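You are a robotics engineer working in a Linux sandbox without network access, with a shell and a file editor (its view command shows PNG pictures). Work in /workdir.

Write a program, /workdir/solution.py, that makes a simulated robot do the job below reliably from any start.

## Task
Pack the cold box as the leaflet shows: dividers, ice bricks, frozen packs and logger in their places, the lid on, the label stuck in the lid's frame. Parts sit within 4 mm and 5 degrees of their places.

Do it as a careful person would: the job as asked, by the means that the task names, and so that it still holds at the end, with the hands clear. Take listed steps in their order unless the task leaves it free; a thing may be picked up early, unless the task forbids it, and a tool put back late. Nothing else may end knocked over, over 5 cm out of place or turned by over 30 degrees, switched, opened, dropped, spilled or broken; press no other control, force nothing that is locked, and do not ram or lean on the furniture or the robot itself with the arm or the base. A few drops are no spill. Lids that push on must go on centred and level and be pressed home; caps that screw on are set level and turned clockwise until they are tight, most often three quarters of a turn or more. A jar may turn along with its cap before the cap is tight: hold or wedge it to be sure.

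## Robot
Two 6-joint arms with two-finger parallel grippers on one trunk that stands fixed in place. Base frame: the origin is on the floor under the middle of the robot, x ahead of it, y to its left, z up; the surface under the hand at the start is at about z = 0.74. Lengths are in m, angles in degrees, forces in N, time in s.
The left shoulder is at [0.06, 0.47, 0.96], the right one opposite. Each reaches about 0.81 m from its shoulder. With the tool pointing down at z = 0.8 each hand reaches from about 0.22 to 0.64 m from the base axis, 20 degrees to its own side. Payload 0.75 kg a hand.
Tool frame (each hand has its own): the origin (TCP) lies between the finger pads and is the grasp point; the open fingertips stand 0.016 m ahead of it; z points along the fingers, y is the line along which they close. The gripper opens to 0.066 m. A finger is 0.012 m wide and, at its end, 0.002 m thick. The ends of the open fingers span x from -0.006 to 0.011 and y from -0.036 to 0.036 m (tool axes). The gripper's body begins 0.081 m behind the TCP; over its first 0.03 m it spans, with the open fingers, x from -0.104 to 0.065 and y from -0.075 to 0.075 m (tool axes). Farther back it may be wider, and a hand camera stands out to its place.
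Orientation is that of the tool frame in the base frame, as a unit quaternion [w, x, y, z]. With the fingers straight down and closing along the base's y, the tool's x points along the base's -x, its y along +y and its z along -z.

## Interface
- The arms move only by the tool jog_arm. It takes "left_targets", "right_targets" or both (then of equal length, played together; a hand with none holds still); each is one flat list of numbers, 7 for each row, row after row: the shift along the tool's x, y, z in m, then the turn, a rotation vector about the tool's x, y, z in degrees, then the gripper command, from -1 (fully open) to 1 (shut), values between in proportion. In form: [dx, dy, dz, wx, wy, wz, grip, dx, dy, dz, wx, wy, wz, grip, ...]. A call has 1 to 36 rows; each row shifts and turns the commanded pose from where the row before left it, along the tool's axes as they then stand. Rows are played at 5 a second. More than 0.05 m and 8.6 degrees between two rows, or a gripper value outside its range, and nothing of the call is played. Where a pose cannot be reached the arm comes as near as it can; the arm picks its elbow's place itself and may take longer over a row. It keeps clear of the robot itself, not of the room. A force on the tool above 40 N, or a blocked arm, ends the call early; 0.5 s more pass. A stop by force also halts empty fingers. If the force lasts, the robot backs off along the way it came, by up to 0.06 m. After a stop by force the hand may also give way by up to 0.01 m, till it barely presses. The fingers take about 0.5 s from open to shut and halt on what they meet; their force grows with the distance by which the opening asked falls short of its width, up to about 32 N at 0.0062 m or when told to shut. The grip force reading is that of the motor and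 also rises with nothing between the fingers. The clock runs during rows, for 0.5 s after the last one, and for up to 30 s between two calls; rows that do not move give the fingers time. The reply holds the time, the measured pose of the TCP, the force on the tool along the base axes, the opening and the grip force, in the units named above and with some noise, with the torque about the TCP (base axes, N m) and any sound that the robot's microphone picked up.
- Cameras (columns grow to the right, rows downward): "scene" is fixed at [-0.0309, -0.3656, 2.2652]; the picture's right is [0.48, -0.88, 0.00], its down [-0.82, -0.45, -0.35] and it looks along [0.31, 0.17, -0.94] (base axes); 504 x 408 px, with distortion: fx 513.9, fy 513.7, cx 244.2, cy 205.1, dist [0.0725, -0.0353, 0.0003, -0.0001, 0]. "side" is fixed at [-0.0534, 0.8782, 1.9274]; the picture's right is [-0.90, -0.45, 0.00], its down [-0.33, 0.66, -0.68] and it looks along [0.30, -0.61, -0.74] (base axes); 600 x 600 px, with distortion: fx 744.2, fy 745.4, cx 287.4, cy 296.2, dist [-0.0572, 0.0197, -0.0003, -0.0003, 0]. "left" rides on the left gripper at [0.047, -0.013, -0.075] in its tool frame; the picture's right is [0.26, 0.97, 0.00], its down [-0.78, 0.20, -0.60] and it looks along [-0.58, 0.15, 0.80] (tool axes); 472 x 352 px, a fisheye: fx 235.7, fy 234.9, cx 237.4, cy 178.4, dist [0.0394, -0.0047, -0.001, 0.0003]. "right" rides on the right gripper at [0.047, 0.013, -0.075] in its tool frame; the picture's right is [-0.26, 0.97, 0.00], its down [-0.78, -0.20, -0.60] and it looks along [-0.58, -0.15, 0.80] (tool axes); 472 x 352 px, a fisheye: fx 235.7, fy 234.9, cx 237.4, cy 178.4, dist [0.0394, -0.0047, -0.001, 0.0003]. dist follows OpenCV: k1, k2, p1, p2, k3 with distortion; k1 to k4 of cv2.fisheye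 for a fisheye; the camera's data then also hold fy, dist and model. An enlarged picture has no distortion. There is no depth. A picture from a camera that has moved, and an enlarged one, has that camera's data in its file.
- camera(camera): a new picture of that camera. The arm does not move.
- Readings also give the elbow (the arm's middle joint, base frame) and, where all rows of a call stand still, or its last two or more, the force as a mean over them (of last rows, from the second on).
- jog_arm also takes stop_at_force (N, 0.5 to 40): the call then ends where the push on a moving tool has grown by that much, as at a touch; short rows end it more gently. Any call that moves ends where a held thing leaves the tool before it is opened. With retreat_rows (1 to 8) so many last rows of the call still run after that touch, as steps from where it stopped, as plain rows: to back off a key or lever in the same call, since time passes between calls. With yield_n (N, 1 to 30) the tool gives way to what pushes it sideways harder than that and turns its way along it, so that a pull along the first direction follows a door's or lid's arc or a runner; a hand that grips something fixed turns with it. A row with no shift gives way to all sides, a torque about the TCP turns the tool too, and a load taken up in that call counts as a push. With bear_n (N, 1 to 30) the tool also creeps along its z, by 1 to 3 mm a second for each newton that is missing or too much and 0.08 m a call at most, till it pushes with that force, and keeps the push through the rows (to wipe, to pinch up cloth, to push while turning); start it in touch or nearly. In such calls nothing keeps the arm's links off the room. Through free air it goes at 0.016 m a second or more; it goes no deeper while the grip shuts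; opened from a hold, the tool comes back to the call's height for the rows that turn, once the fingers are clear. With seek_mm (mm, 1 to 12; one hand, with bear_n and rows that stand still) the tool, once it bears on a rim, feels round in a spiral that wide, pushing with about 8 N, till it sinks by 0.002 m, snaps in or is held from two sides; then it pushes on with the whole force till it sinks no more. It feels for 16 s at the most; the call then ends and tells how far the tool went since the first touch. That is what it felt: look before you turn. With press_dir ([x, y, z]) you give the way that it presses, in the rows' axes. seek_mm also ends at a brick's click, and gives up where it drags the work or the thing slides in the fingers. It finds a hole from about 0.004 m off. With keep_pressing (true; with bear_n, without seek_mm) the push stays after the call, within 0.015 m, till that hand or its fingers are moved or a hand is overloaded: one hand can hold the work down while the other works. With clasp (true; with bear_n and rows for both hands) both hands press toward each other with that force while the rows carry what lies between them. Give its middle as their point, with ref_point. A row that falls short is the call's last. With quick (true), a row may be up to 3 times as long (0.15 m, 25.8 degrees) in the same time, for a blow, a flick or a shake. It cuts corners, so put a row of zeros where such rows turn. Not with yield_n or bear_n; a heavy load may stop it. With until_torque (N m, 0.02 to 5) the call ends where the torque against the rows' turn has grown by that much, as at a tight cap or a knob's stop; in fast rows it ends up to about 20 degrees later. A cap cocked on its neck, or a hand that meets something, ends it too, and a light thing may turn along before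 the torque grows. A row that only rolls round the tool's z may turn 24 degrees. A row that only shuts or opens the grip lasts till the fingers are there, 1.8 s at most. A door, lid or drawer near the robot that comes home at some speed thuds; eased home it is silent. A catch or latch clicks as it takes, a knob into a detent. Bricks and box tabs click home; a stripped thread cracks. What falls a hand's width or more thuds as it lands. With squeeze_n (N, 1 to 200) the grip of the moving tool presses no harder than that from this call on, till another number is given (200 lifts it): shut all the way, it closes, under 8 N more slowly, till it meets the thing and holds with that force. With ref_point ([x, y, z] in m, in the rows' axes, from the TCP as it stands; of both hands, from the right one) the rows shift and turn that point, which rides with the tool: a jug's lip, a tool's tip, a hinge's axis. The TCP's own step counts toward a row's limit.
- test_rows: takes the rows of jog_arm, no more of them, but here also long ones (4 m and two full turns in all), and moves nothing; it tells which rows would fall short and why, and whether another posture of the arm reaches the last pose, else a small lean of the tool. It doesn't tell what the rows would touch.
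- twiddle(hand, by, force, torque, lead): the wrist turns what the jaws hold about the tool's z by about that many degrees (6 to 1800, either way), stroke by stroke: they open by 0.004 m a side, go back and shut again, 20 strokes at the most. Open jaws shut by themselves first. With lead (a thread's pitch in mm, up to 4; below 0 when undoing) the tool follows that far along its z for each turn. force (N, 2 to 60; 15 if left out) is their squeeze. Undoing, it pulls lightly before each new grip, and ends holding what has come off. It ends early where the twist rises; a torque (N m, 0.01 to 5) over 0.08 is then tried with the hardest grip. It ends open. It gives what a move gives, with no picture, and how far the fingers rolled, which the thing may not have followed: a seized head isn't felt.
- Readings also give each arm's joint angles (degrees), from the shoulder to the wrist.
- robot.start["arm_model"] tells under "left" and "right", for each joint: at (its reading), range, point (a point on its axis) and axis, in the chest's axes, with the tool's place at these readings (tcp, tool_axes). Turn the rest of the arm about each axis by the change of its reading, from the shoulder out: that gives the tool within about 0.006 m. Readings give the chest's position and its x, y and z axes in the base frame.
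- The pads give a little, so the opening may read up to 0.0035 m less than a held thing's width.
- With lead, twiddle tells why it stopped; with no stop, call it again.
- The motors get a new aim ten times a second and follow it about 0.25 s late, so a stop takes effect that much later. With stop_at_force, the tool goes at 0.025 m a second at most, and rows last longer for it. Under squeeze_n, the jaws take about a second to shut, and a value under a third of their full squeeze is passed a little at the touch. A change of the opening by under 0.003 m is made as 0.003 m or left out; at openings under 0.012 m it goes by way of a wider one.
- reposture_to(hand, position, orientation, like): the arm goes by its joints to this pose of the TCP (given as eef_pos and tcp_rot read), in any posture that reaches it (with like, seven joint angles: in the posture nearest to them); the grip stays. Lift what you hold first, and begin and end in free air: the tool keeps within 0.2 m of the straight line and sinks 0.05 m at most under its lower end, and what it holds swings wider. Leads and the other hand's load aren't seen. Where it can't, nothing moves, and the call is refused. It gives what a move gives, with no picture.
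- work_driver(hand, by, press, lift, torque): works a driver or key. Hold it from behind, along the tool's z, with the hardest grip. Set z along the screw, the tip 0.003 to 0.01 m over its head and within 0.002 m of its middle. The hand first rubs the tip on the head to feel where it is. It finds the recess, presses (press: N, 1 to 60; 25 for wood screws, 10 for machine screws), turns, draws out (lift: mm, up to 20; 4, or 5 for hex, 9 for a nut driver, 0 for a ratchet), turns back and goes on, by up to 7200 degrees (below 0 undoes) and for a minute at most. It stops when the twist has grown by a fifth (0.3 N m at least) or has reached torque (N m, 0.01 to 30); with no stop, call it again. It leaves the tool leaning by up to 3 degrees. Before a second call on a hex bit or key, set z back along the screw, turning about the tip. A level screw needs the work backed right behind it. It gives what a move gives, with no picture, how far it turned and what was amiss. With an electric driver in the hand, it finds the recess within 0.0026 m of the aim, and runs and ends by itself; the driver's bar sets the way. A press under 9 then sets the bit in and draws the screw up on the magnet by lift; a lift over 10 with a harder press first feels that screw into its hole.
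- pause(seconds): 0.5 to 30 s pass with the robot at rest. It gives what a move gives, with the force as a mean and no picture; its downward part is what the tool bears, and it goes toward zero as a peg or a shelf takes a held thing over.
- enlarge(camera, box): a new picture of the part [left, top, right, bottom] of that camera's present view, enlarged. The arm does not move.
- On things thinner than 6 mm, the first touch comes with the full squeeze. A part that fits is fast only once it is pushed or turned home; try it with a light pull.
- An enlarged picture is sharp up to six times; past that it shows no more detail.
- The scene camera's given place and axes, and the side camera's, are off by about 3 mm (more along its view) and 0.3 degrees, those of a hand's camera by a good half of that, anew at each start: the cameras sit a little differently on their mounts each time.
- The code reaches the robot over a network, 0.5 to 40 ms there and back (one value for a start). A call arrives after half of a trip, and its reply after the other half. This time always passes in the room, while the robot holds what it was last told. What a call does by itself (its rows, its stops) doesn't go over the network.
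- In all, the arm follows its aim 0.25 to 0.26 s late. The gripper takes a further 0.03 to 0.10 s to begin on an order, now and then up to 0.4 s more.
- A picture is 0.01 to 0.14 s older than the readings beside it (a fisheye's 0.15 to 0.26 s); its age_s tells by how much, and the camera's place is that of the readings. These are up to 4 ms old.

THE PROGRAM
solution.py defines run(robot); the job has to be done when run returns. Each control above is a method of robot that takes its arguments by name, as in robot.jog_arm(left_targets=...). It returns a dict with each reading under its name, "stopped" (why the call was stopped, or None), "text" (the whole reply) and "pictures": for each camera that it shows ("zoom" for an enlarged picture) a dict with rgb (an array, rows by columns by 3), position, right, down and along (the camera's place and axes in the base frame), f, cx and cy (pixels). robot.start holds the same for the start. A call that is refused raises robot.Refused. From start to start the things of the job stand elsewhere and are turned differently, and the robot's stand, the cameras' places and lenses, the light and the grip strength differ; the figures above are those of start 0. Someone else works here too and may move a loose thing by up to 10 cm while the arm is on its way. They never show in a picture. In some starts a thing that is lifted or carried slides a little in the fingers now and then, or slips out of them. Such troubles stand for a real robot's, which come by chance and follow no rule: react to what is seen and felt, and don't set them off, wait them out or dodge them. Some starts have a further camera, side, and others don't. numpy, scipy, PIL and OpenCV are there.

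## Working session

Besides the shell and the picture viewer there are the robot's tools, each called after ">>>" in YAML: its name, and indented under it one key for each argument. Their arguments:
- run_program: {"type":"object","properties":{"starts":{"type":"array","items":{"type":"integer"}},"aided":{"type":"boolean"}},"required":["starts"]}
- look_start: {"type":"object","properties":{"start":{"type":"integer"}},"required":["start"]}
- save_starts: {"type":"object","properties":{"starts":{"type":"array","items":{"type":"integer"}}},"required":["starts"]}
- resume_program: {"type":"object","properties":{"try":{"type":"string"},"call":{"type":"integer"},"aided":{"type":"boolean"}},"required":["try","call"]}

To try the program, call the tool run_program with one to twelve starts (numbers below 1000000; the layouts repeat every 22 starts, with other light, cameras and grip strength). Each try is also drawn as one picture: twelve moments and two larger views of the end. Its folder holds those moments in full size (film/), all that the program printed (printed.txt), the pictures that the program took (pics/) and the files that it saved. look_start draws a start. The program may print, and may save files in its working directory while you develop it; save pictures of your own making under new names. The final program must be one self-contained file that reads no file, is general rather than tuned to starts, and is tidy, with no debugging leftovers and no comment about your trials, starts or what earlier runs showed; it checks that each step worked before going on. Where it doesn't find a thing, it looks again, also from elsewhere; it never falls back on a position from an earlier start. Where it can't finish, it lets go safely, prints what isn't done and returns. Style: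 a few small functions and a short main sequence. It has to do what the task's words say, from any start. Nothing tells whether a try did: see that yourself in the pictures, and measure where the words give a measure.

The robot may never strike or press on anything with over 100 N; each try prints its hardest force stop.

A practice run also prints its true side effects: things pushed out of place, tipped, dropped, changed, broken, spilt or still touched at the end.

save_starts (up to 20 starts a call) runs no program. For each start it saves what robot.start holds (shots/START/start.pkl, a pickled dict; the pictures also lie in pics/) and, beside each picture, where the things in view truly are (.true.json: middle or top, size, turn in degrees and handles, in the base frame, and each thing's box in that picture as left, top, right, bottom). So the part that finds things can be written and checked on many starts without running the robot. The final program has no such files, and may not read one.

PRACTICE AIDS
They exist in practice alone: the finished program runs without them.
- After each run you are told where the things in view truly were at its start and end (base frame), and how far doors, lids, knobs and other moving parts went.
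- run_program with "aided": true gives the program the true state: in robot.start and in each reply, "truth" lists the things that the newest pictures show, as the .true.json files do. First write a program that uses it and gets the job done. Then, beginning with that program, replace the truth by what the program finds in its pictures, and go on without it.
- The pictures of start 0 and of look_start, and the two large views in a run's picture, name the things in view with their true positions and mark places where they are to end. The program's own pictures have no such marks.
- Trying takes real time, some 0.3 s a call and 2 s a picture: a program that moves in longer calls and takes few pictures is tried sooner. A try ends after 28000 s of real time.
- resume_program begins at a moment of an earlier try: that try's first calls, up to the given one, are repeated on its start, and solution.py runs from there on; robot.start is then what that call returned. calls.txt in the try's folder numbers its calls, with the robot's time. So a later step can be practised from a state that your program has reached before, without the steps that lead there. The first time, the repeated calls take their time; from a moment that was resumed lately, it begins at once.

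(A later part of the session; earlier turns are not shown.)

View /workdir/v/a.png

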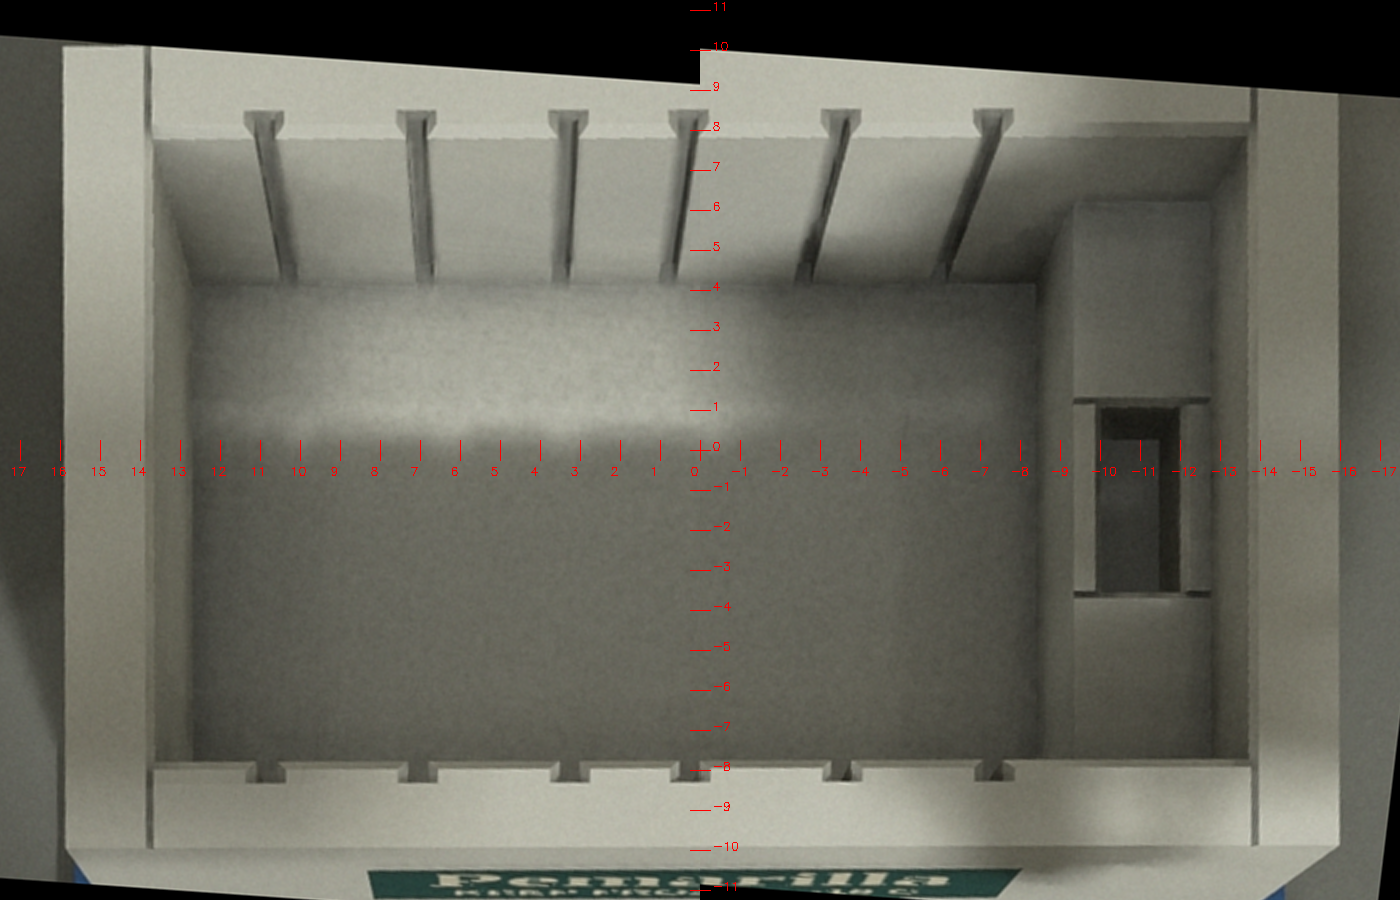

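```bash
cd /workdir; cat > base0.py <<'EOF'
import numpy as np, cv2, pickle, time
from scipy.spatial.transform import Rotation as Rot
np.set_printoptions(precision=4,suppress=True,linewidth=200)
def axes(c): return np.array([c['right'],c['down'],c['along']],float)
def proj(c,P):
    P=np.atleast_2d(P)-c['position']
    x,y,z=P@c['right'],P@c['down'],P@c['along']
    x=x/z;y=y/z
    r2=x*x+y*y
    k=c['dist']
    s=1+k[0]*r2+k[1]*r2*r2
    return np.c_[c['f']*x*s+c['cx'],c['fy']*y*s+c['cy']]
def down(yaw=0,pitch=0):
    return Rot.from_euler('z',yaw,degrees=True).as_matrix()@Rot.from_euler('y',-pitch,degrees=True).as_matrix()@np.diag([-1.,1,-1])
LOG=[]
class Arm:
    def __init__(s,robot,side):
        s.r=robot;s.side=side;s.read(robot.start);s.cp,s.cR=s.p.copy(),s.R.copy();s.g=-1
    def read(s,d):
        s.d=d;s.p=np.array(d[s.side+'_eef_pos']);q=d[s.side+'_tcp_rot'];s.R=Rot.from_quat([*q[1:],q[0]]).as_matrix()
        s.F=np.array(d[s.side+'_contact_force']);s.op=d[s.side+'_opening']
    def go(s,p=None,R=None,op=None,step=0.025,still=0,tag='',**kw):
        p=s.cp if p is None else np.array(p,float);R=s.cR if R is None else R
        if op is not None:s.g=1-2*op/0.066
        w=Rot.from_matrix(s.cR.T@R).as_rotvec();n=int(max(1,np.ceil(np.linalg.norm(p-s.cp)/step),np.ceil(np.degrees(np.linalg.norm(w))/6)))
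        rows=[];Rk=s.cR
        for i in range(n):
            rows+=[*(Rk.T@(p-s.cp)/n),*np.degrees(w/n),s.g];Rk=Rk@Rot.from_rotvec(w/n).as_matrix()
        rows+=[0,0,0,0,0,0,s.g]*still
        t0=time.time()
        d=s.r.jog_arm(**{s.side+'_targets':[float(x) for x in rows]},**kw);s.cp,s.cR=p,R;s.read(d)
        print(tag,s.side,'t',d['t'],'real %.1f'%(time.time()-t0),'cmd',p,'err',np.round((s.p-p)*1000,1),np.round(Rot.from_matrix(s.R@R.T).as_rotvec(degrees=True),1),'F',s.F,'op',s.op,d[s.side+'_grasp_force'],d[s.side+'_joint angles'],d['stopped'])
        return d
    def pic(s,tag=''):
        t0=time.time()
        d=s.r.camera(camera=s.side);c=d['pictures'][s.side];c.update(tag=tag,cam=s.side,read={k:v for k,v in s.d.items() if k not in('pictures','truth')},truth=d.get('truth'));LOG.append(c);print('pic %.1f'%(time.time()-t0));return c
def zoom(robot,cam,P,h,tag=''):
    c=robot.start['pictures'][cam];u=proj(c,np.array(P))[0];w=h/np.linalg.norm(np.array(P)-c['position'])*c['f'];H,W=c['rgb'].shape[:2]
    t0=time.time()
    d=robot.enlarge(camera=cam,box=[max(0,int(u[0]-w*W/H)),max(0,int(u[1]-w)),min(W,int(u[0]+w*W/H)),min(H,int(u[1]+w))]);z=d['pictures']['zoom'];z.update(tag=tag,cam=cam,truth=d.get('truth'));LOG.append(z);print('zoom %.1f'%(time.time()-t0));return z
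def things(d,n): return [t for t in d['truth'] if t['name']==n]
def run(robot):
    try: main(robot)
    finally: pickle.dump(LOG,open('log.pkl','wb'));print('\n'*3+'.'*2500)
EOF
cat base0.py - > solution.py <<'EOF'
def main(robot):
    L=Arm(robot,'left');R=Arm(robot,'right')
    L.go([0.15,0.2,1.08],down());R.go([0.15,-0.2,1.08],down())
    print(robot.test_rows(right_targets=[-0.5,0,0,0,0,0,-1])['text'])
    for cam in('scene','side'): zoom(robot,cam,[0.41,0,0.85],0.19,'box')
    for a,s in((L,1),(R,-1)):
        for p,y,pt in(([0.41,0.1,1.02],0,0),([0.41,0.0,1.02],0,0),([0.41,-0.1,1.02],0,0),([0.41,0.0,1.02],0,0),([0.41,0,0.93],0,0),([0.36,0,1.08],0,0),([0.41,0,1.02],0,-20),([0.41,0,1.02],25,0),([0.41,0,1.02],-25,0),([0.41,0,1.02],0,0)):
            a.go(p,down(y,pt),op=0,still=1);a.pic('cal')
        for k in range(3):a.go(tag='still')
        for d in([1,0,0],[-1,0,0],[0,1,0],[0,-1,0],[0,0,1],[0,0,-1]):
            for k in range(5):a.go(a.cp+np.array(d)*0.002,tag='step')
            a.pic('step')
        a.go([0.15,0.2*s,1.08])
    t=things(robot.start,'card divider')[0];c=np.array(t['centre']);Rg=down(t['yaw']+90)
    R.go(c+[0,0,0.2],Rg,op=0.034,still=1);R.pic('div')
    R.go(c+[0,0,0.09],Rg,still=1);R.pic('div')
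    R.go(c+[0,0,0.04],Rg,step=0.01,still=1);R.pic('div')
    R.go(op=0,still=3);R.pic('div')
    R.go(c+[0,0,0.24],step=0.015);R.pic('held')
    R.go([0.413,-0.012,1.035],down(),still=1);R.pic('held')
    d=robot.enlarge(camera='right',box=[100,0,372,200]);z=d['pictures']['zoom'];z.update(tag='hz',cam='right');LOG.append(z);print(d['text'],{k:v for k,v in z.items() if k!='rgb'})
    for cam in('scene','side'): zoom(robot,cam,[0.41,0,0.92],0.16,'held')
EOF
```

```text
(no output)
```

>>> run_program:
  starts: [8]
  aided: true

```text
start 8: the program ran to its end; ended at 112 s after 140 calls; force stops 0; side effects: none; picture: runs/005_start8/film.png
truly, at the start (base frame, m): card divider middle [0.429, -0.271, 0.799], turned -102.0 degrees; card divider middle [0.42, -0.311, 0.799], turned -102.0 degrees; card divider middle [0.412, -0.35, 0.799], turned -102.0 degrees; card divider middle [0.404, -0.389, 0.799], turned -102.0 degrees; card divider middle [0.396, -0.428, 0.799], turned -102.0 degrees; card divider middle [0.388, -0.467, 0.799], turned -102.0 degrees; ice brick middle [0.642, 0.322, 0.805], turned -118.0 degrees; ice brick middle [0.614, 0.271, 0.805], turned -118.0 degrees; ice brick middle [0.587, 0.22, 0.805], turned -118.0 degrees; frozen portion pack middle [0.376, 0.444, 0.808], turned -77.0 degrees; frozen portion pack middle [0.387, 0.381, 0.808], turned -77.0 degrees; frozen portion pack middle [0.397, 0.317, 0.808], turned -77.0 degrees; frozen portion pack middle [0.408, 0.254, 0.808], turned -77.0 degrees; temperature logger middle [0.56, -0.255, 0.782], turned -74.0 degrees; cold box lid middle [0.646, -0.022, 0.765], turned -92.0 degrees; shipping label middle [0.586, -0.419, 0.815], turned -96.0 degrees
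truly, at the end (base frame, m): card divider middle [0.429, -0.271, 0.799], turned -102.0 degrees; card divider middle [0.42, -0.311, 0.799], turned -102.0 degrees; card divider middle [0.412, -0.35, 0.799], turned -102.0 degrees; card divider middle [0.404, -0.389, 0.799], turned -102.0 degrees; card divider middle [0.396, -0.428, 0.799], turned -102.0 degrees; card divider middle [0.388, -0.467, 0.799], turned -102.0 degrees; ice brick middle [0.642, 0.322, 0.805], turned -118.0 degrees; ice brick middle [0.614, 0.271, 0.805], turned -118.0 degrees; ice brick middle [0.587, 0.22, 0.805], turned -118.0 degrees; frozen portion pack middle [0.376, 0.444, 0.808], turned -77.0 degrees; frozen portion pack middle [0.387, 0.381, 0.808], turned -77.0 degrees; frozen portion pack middle [0.397, 0.317, 0.808], turned -77.0 degrees; frozen portion pack middle [0.408, 0.254, 0.808], turned -77.0 degrees; temperature logger middle [0.56, -0.255, 0.782], turned -74.0 degrees; cold box lid middle [0.646, -0.022, 0.765], turned -92.0 degrees; shipping label middle [0.586, -0.419, 0.815], turned -96.0 degrees
.....................................................................................................................................................................................................................................................................................................................................................................................................................................................................................................................................................................................................................................................................................................................................................................................................................................................................................................................................................................................................................................................................................................................................................................................................................................................................................................................................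..............................................................................................................................................................................................................................................................................................................................................................................................................................................................................................................................................................................................................................................................................................................................................................................................................................................................................................................................................................................................................................................................................................................................................................................................................................................................
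```

```bash
cd /workdir; cat runs/005*/printed.txt | grep -v '^\.\.\.' | cut -c1-200 | awk 'NR<62 || NR>118'
```

```text
 left t 2.4 real 2.8 cmd [0.15 0.2  1.08] err [ 2.7 -2.8 -1. ] [-0.5 -0.5  0. ] F [ 2.9 -6.9  3.3] op 0.0659 0.0 [71.5, -13.7, 0.0, 101.2, -0.3, 92.0, 71.4] None
 right t 4.1 real 1.8 cmd [ 0.15 -0.2   1.08] err [ 1.   2.1 -0.2] [ 0.  -0.3  0. ] F [3.9 5.7 2.7] op 0.0659 0.0 [71.7, -13.7, 0.0, 101.0, -0.2, 92.5, 71.7] None
right hand would fall short: row 1 (row 1: the arm is stretched; short by 0.154 m and 0.0 degrees; no clear posture reaches the last pose from here)
zoom 0.5
zoom 0.5
 left t 7.4 real 1.6 cmd [0.41 0.1  1.02] err [-1.2  1.9  3.8] [0.  0.  0.2] F [-11.   11.5  -6.2] op 0.0 19.0 [46.5, 32.1, 0.0, 50.1, 0.1, 97.9, 46.7] None
pic 0.7
 left t 8.6 real 0.7 cmd [0.41 0.   1.02] err [-0.8 51.5 -1.5] [0.6 0.5 0. ] F [-1.1  1.8 -0.8] op 0.0 18.4 [50.1, 51.7, 0.0, 14.9, 0.1, 114.2, 50.1] None
pic 0.5
 left t 9.4 real 0.4 cmd [ 0.41 -0.1   1.02] err [ -0.1 150.6   5.2] [-0.5 -0.2  0.1] F [-2.2  4.1  0.9] op 0.0 19.2 [50.1, 51.4, 0.0, 14.2, 0.1, 114.1, 50.2] None
pic 0.5
 left t 11.1 real 0.9 cmd [0.41 0.   1.02] err [ -1.2 151.4 -14.4] [1.1 1.4 0.3] F [ 1.8 -1.2 -3.9] op 0.0 18.9 [42.4, 24.5, 0.0, 66.0, 0.2, 91.3, 42.7] None
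pic 0.5
 left t 12.7 real 0.8 cmd [0.41 0.   0.93] err [  0.7 149.4   5.6] [-0.6 -0.5  0.3] F [ 0.8 -1.6  3. ] op 0.0 18.8 [42.4, 25.1, 0.0, 78.6, 0.2, 75.6, 42.6] None
pic 0.6
 left t 14.9 real 1.1 cmd [0.36 0.   1.08] err [ -0.5 148.1 -11.3] [0.7 0.9 0. ] F [ 0.9 -0.5 -5. ] op 0.0 18.1 [47.0, 17.4, 0.0, 65.0, 0.2, 98.8, 47.0] None
pic 0.6
 left t 16.5 real 0.9 cmd [0.41 0.   1.02] err [  0.3 149.2   0.5] [-0.   0.   0.5] F [-13.9  10.2  -6.5] op 0.0 19.3 [37.4, 37.8, 0.0, 43.1, 13.4, 114.6, 41.8] None
pic 0.6
 left t 18.5 real 1.0 cmd [0.41 0.   1.02] err [  3.1 148.6  -7.8] [ 0.4  0.9 -0. ] F [11.2 -9.3  1.9] op 0.0 19.1 [42.2, 24.9, 0.0, 64.1, 0.4, 91.9, 67.1] None
pic 0.7
 left t 21.1 real 1.5 cmd [0.41 0.   1.02] err [  1.9 150.   -5.1] [0.1 0.7 0.5] F [ 2.8 -2.7 -0.4] op 0.0 19.1 [42.2, 24.4, 0.0, 64.5, 0.3, 91.8, 17.6] None
pic 0.6
 left t 22.9 real 1.1 cmd [0.41 0.   1.02] err [  2.3 149.   -5.3] [ 0.   0.5 -0.5] F [10.3 -8.5  3.2] op 0.0 18.6 [42.2, 24.3, 0.0, 64.6, 0.3, 91.4, 41.8] None
pic 0.6
still left t 23.7 real 0.4 cmd [0.41 0.   1.02] err [  2.2 149.   -5.3] [ 0.   0.5 -0.5] F [ 9.  -7.9  2.3] op 0.0 18.4 [42.2, 24.3, 0.0, 64.6, 0.3, 91.4, 41.8] None
still left t 24.4 real 0.5 cmd [0.41 0.   1.02] err [  2.1 149.   -5.3] [ 0.   0.5 -0.5] F [ 9.6 -7.3  2.7] op 0.0 18.7 [42.2, 24.3, 0.0, 64.6, 0.3, 91.4, 41.8] None
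still left t 25.2 real 0.4 cmd [0.41 0.   1.02] err [  2.  149.   -5.3] [ 0.   0.5 -0.5] F [ 9.2 -8.   3. ] op 0.0 17.9 [42.2, 24.3, 0.0, 64.6, 0.3, 91.4, 41.8] None
step left t 25.9 real 0.4 cmd [0.412 0.    1.02 ] err [ -0.3 149.3  -5.1] [ 0.1  0.5 -0.5] F [ 0.9  1.2 -3. ] op 0.0 19.4 [42.2, 24.3, 0.0, 64.6, 0.3, 91.6, 41.8] None
step left t 26.7 real 0.4 cmd [0.414 0.    1.02 ] err [ -1.9 149.   -3.1] [ 0.1  0.5 -0.5] F [-6.   5.  -4.8] op 0.0 18.3 [42.2, 24.3, 0.0, 64.2, 0.3, 91.9, 41.9] None
step left t 27.4 real 0.4 cmd [0.416 0.    1.02 ] err [ -3.3 148.3  -1.2] [-0.1  0.2 -0.5] F [-9.2  7.4 -5.4] op 0.0 18.2 [42.2, 24.3, 0.0, 63.8, 0.3, 92.0, 41.9] None
step left t 28.1 real 0.4 cmd [0.418 0.    1.02 ] err [ -3.6 148.4   0.5] [-0.3  0.1 -0.3] F [-10.1   8.3  -4.3] op 0.0 18.5 [42.1, 24.4, 0.0, 63.3, 0.3, 92.1, 41.8] None
step left t 28.9 real 0.4 cmd [0.42 0.   1.02] err [ -3.4 149.    1. ] [-0.3  0.1 -0.3] F [-9.3  8.  -3.6] op 0.0 18.9 [41.9, 24.8, 0.0, 62.6, 0.3, 92.5, 41.5] None
pic 0.7
step left t 29.7 real 0.5 cmd [0.418 0.    1.02 ] err [ -1.2 149.2   1. ] [-0.3  0.1 -0.3] F [-5.2  4.9 -2.2] op 0.0 18.4 [41.8, 24.8, 0.0, 62.6, 0.3, 92.5, 41.5] None
step left t 30.4 real 0.5 cmd [0.416 0.    1.02 ] err [  1.1 149.    1. ] [-0.3  0.  -0.3] F [ 5.1 -2.8  2.8] op 0.0 18.6 [41.8, 24.8, 0.0, 62.6, 0.3, 92.4, 41.5] None
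step left t 31.2 real 0.5 cmd [0.414 0.    1.02 ] err [  2.7 149.4  -1.1] [-0.2  0.2 -0.3] F [ 7.3 -5.6  3.6] op 0.0 18.6 [41.8, 24.8, 0.0, 63.1, 0.3, 92.2, 41.5] None
step left t 31.9 real 0.5 cmd [0.412 0.    1.02 ] err [  3.1 150.4  -5.7] [ 0.2  0.6 -0.2] F [11.7 -9.3  3.1] op 0.0 18.7 [41.9, 24.8, 0.0, 63.9, 0.3, 91.9, 41.6] None
step left t 32.7 real 0.5 cmd [0.41 0.   1.02] err [  3.1 149.4  -6.9] [ 0.2  0.6 -0.2] F [12.1 -9.6  2.1] op 0.0 19.0 [42.1, 24.7, 0.0, 64.4, 0.3, 91.6, 41.9] None
pic 0.6
step left t 33.5 real 0.4 cmd [0.41  0.002 1.02 ] err [  2.  148.1  -6.5] [ 0.2  0.6 -0.2] F [ 10.8 -10.1   2.7] op 0.0 19.3 [42.2, 24.3, 0.0, 65.0, 0.3, 91.4, 41.9] None
step left t 34.2 real 0.4 cmd [0.41  0.004 1.02 ] err [  0.7 147.   -6.7] [ 0.2  0.6 -0.2] F [ 10.4 -10.6   3.8] op 0.0 19.0 [42.2, 23.9, 0.0, 65.5, 0.3, 91.2, 41.9] None
step left t 35.0 real 0.5 cmd [0.41  0.006 1.02 ] err [ -0.1 146.4  -7.2] [ 0.2  0.6 -0.3] F [ 11.7 -10.9   4. ] op 0.0 19.2 [42.1, 23.7, 0.0, 66.0, 0.3, 91.0, 41.8] None
step left t 35.7 real 0.4 cmd [0.41  0.008 1.02 ] err [  0.2 146.2  -7. ] [ 0.2  0.6 -0.3] F [ 8.7 -8.2  0.9] op 0.0 18.6 [41.9, 23.4, 0.0, 66.4, 0.3, 90.9, 41.6] None
step left t 36.5 real 0.4 cmd [0.41 0.01 1.02] err [  0.4 145.5  -6.2] [ 0.2  0.6 -0.3] F [ 10.7 -10.9   3.8] op 0.0 18.6 [41.8, 23.3, 0.0, 66.5, 0.3, 90.9, 41.4] None
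pic 0.5
step left t 37.3 real 0.5 cmd [0.41  0.008 1.02 ] err [  0.5 147.8  -6.3] [ 0.2  0.6 -0.3] F [ 7.2 -6.9  0.7] op 0.0 19.0 [41.7, 23.2, 0.0, 66.6, 0.3, 90.9, 41.4] None
step left t 38.0 real 0.5 cmd [0.41  0.006 1.02 ] err [  0.5 149.8  -6.2] [ 0.2  0.6 -0.3] F [ 3.9 -3.1 -1. ] op 0.0 19.1 [41.7, 23.2, 0.0, 66.6, 0.3, 90.9, 41.4] None
step left t 38.8 real 0.5 cmd [0.41  0.004 1.02 ] err [  0.3 151.9  -6.1] [ 0.2  0.7 -0.3] F [-1.3  0.4 -1.7] op 0.0 19.0 [41.7, 23.2, 0.0, 66.5, 0.3, 90.9, 41.4] None
step left t 39.5 real 0.5 cmd [0.41  0.002 1.02 ] err [ -0.2 151.4  -3.7] [ 0.   0.5 -0.3] F [-5.9  6.  -4.8] op 0.0 18.3 [42.0, 23.2, 0.0, 66.1, 0.3, 91.1, 41.7] None
step left t 40.2 real 0.7 cmd [0.41 0.   1.02] err [  1.2 152.5   0.8] [-0.3  0.1 -0.2] F [-9.6  9.3 -4.9] op 0.0 19.1 [42.0, 23.2, 0.0, 65.1, 0.3, 91.5, 41.7] None
pic 0.5
step left t 41.0 real 0.4 cmd [0.41  0.    1.022] err [  0.5 152.3  -0.6] [-0.2  0.2 -0.2] F [-7.1  8.3 -4.8] op 0.0 18.7 [42.1, 23.3, 0.0, 65.0, 0.3, 91.7, 41.8] None
step left t 41.8 real 0.4 cmd [0.41  0.    1.024] err [  0.  152.8  -2.2] [-0.1  0.2 -0.2] F [-7.1  7.1 -4. ] op 0.0 18.5 [42.1, 23.3, 0.0, 64.9, 0.3, 92.0, 41.8] None
step left t 42.5 real 0.4 cmd [0.41  0.    1.026] err [  0.1 152.5  -1.6] [-0.2  0.2 -0.2] F [-6.6  8.2 -4.4] op 0.0 18.8 [42.1, 23.3, 0.0, 64.4, 0.3, 92.4, 41.8] None
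step left t 43.3 real 0.4 cmd [0.41  0.    1.028] err [  0.1 152.5  -1.6] [-0.1  0.2 -0.2] F [-8.1  8.  -5.3] op 0.0 19.1 [42.1, 23.3, 0.0, 64.0, 0.3, 92.8, 41.8] None
step left t 44.0 real 0.4 cmd [0.41 0.   1.03] err [  0.1 152.8  -2.2] [-0.2  0.2 -0.2] F [-8.3  8.  -5.5] op 0.0 18.9 [42.1, 23.3, 0.0, 63.7, 0.3, 93.1, 41.8] None
pic 0.6
step left t 44.8 real 0.4 cmd [0.41  0.    1.028] err [  0.5 152.4  -0.1] [-0.3  0.1 -0.2] F [-3.2  3.7 -0.5] op 0.0 18.5 [42.1, 23.3, 0.0, 63.7, 0.3, 92.9, 41.8] None
step left t 45.6 real 0.5 cmd [0.41  0.    1.026] err [  1.4 151.5   1.8] [-0.3 -0.1 -0.2] F [-1.8  2.4  1.2] op 0.0 19.2 [42.1, 23.3, 0.0, 63.7, 0.3, 92.6, 41.8] None
step left t 46.3 real 0.4 cmd [0.41  0.    1.024] err [  1.7 150.9   2.6] [-0.6 -0.2 -0.2] F [ 2.2 -1.8  3.9] op 0.0 19.0 [42.1, 23.3, 0.0, 63.9, 0.3, 92.2, 41.8] None
step right t 93.1 real 0.4 cmd [0.41  0.    1.028] err [ -89.  -101.5   14.2] [-0.6  0.7 -0.2] F [ 1.2  1.9 -1. ] op 0.0 20.0 [54.6, 19.3, 0.0, 67.2, 0.2, 94.4, 54.7] None
step right t 93.8 real 0.4 cmd [0.41  0.    1.026] err [ -88.  -100.3   15.2] [-0.3  0.3 -0.2] F [ 6.1 10.5  3.4] op 0.0 19.5 [54.6, 19.3, 0.0, 67.4, 0.2, 93.8, 54.7] None
step right t 94.5 real 0.4 cmd [0.41  0.    1.024] err [ -88.2 -100.1   16.2] [-0.2  0.3 -0.1] F [ 7.  10.3  3.3] op 0.0 19.6 [54.6, 19.3, 0.0, 67.6, 0.2, 93.6, 54.7] None
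step right t 95.3 real 0.4 cmd [0.41  0.    1.022] err [ -88.  -100.2   16.4] [-0.2  0.3 -0.1] F [ 6.3 11.2  3.9] op 0.0 19.4 [54.6, 19.2, 0.0, 67.9, 0.2, 93.3, 54.7] None
step right t 96.0 real 0.6 cmd [0.41 0.   1.02] err [ -88.2 -100.5   16.6] [-0.3  0.3 -0.1] F [ 6.5 11.1  3.2] op 0.0 19.7 [54.6, 19.2, 0.0, 68.3, 0.2, 93.0, 54.7] None
pic 0.6
 right t 99.6 real 1.7 cmd [ 0.15 -0.2   1.08] err [-62.1 -82.2   8.9] [-1.7 -0.1 -2.5] F [-3.1  0.2 -3.1] op 0.0 19.0 [81.9, -30.6, 0.0, 112.9, -0.3, 99.4, 84.3] stopped in row 14 (right hand): the a
 right t 100.7 real 0.6 cmd [ 0.429 -0.271  0.999] err [-316.9  -15.8   80.8] [-1.9  0.7 10.1] F [ 4.  -1.4 -3.5] op 0.034 0.1 [74.2, -30.5, 0.0, 114.7, -0.1, 97.9, 76.2] stopped in row 3 (right hand)
pic 0.8
 right t 102.5 real 1.0 cmd [ 0.429 -0.271  0.889] err [-320.5  -16.8   86.2] [-1.3  0.1 10.6] F [1.9 0.3 2.9] op 0.034 0.1 [75.4, -29.9, 0.0, 134.3, -0.3, 76.8, 76.9] None
pic 0.6
 right t 104.3 real 0.9 cmd [ 0.429 -0.271  0.839] err [-321.1  -17.3   85.7] [-1.3  0.1 10.7] F [-0.6  1.9  3.5] op 0.034 0.1 [75.5, -26.0, 0.0, 141.9, -0.3, 65.2, 76.9] None
pic 0.6
 right t 105.9 real 0.8 cmd [ 0.429 -0.271  0.839] err [-321.4  -17.5   84.7] [-1.5  0.2 10.7] F [-1.1 -0.7  1.4] op 0.0 20.0 [75.5, -25.7, 0.0, 141.9, -0.3, 65.2, 76.9] None
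pic 0.6
 right t 109.3 real 1.9 cmd [ 0.429 -0.271  1.039] err [-318.7  -13.7   80.2] [-2.   0.3 10.5] F [-0.5 -4.2 -5.7] op 0.0 20.1 [75.2, -29.0, 0.0, 106.0, -0.3, 105.1, 76.6] None
pic 0.7
 right t 112.2 real 1.6 cmd [ 0.413 -0.012  1.035] err [-362.7  -20.8   75.2] [-2.6  0.2  9.9] F [  0.1 -13.4  -7.4] op 0.0 20.0 [91.3, 20.3, 0.0, 52.4, 0.1, 109.9, 81.4] None
pic 0.6
1.24 times; it has an f, cx and cy of its own {'position': array([ 0.0017, -0.0243,  1.1849]), 'right': array([ 0.0857,  0.9953, -0.0445]), 'down': array([ 0.8   , -0.0421,  0.5984]), 'along': array([
zoom 0.4
zoom 0.6
```

```bash
cd /workdir; grep -o 'stopped in.*' runs/005*/printed.txt; cat > mos.py <<'EOF'
import cv2,numpy as np
def mos(ims,name='v/a.png',n=4,size=None,labels=None):
    ims=[i['rgb'] if isinstance(i,dict) else i for i in ims]
    size=size or ims[0].shape[1::-1]
    l=[cv2.resize(i,size,interpolation=cv2.INTER_CUBIC if size[0]>i.shape[1] else cv2.INTER_AREA).copy() for i in ims]
    for k,i in enumerate(l): cv2.putText(i,str(labels[k] if labels else k),(3,14),0,0.5,(255,255,0))
    while len(l)%n:l.append(l[0]*0)
    cv2.imwrite(name,np.vstack([np.hstack(l[i:i+n]) for i in range(0,len(l),n)])[...,::-1])
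EOF
python3 -c "
from mos import *
import pickle
z=pickle.load(open('runs/005_start8/log.pkl','rb'))
mos([z[i] for i in (2,3,8,18,21,23)],n=3,size=(640,477))
"
```

```text
stopped in row 14 (right hand): the arm was blocked (upper arm on something outside); the commanded pose is now the measured one
stopped in row 3 (right hand): the arm was blocked; the commanded pose is now the measured one
```

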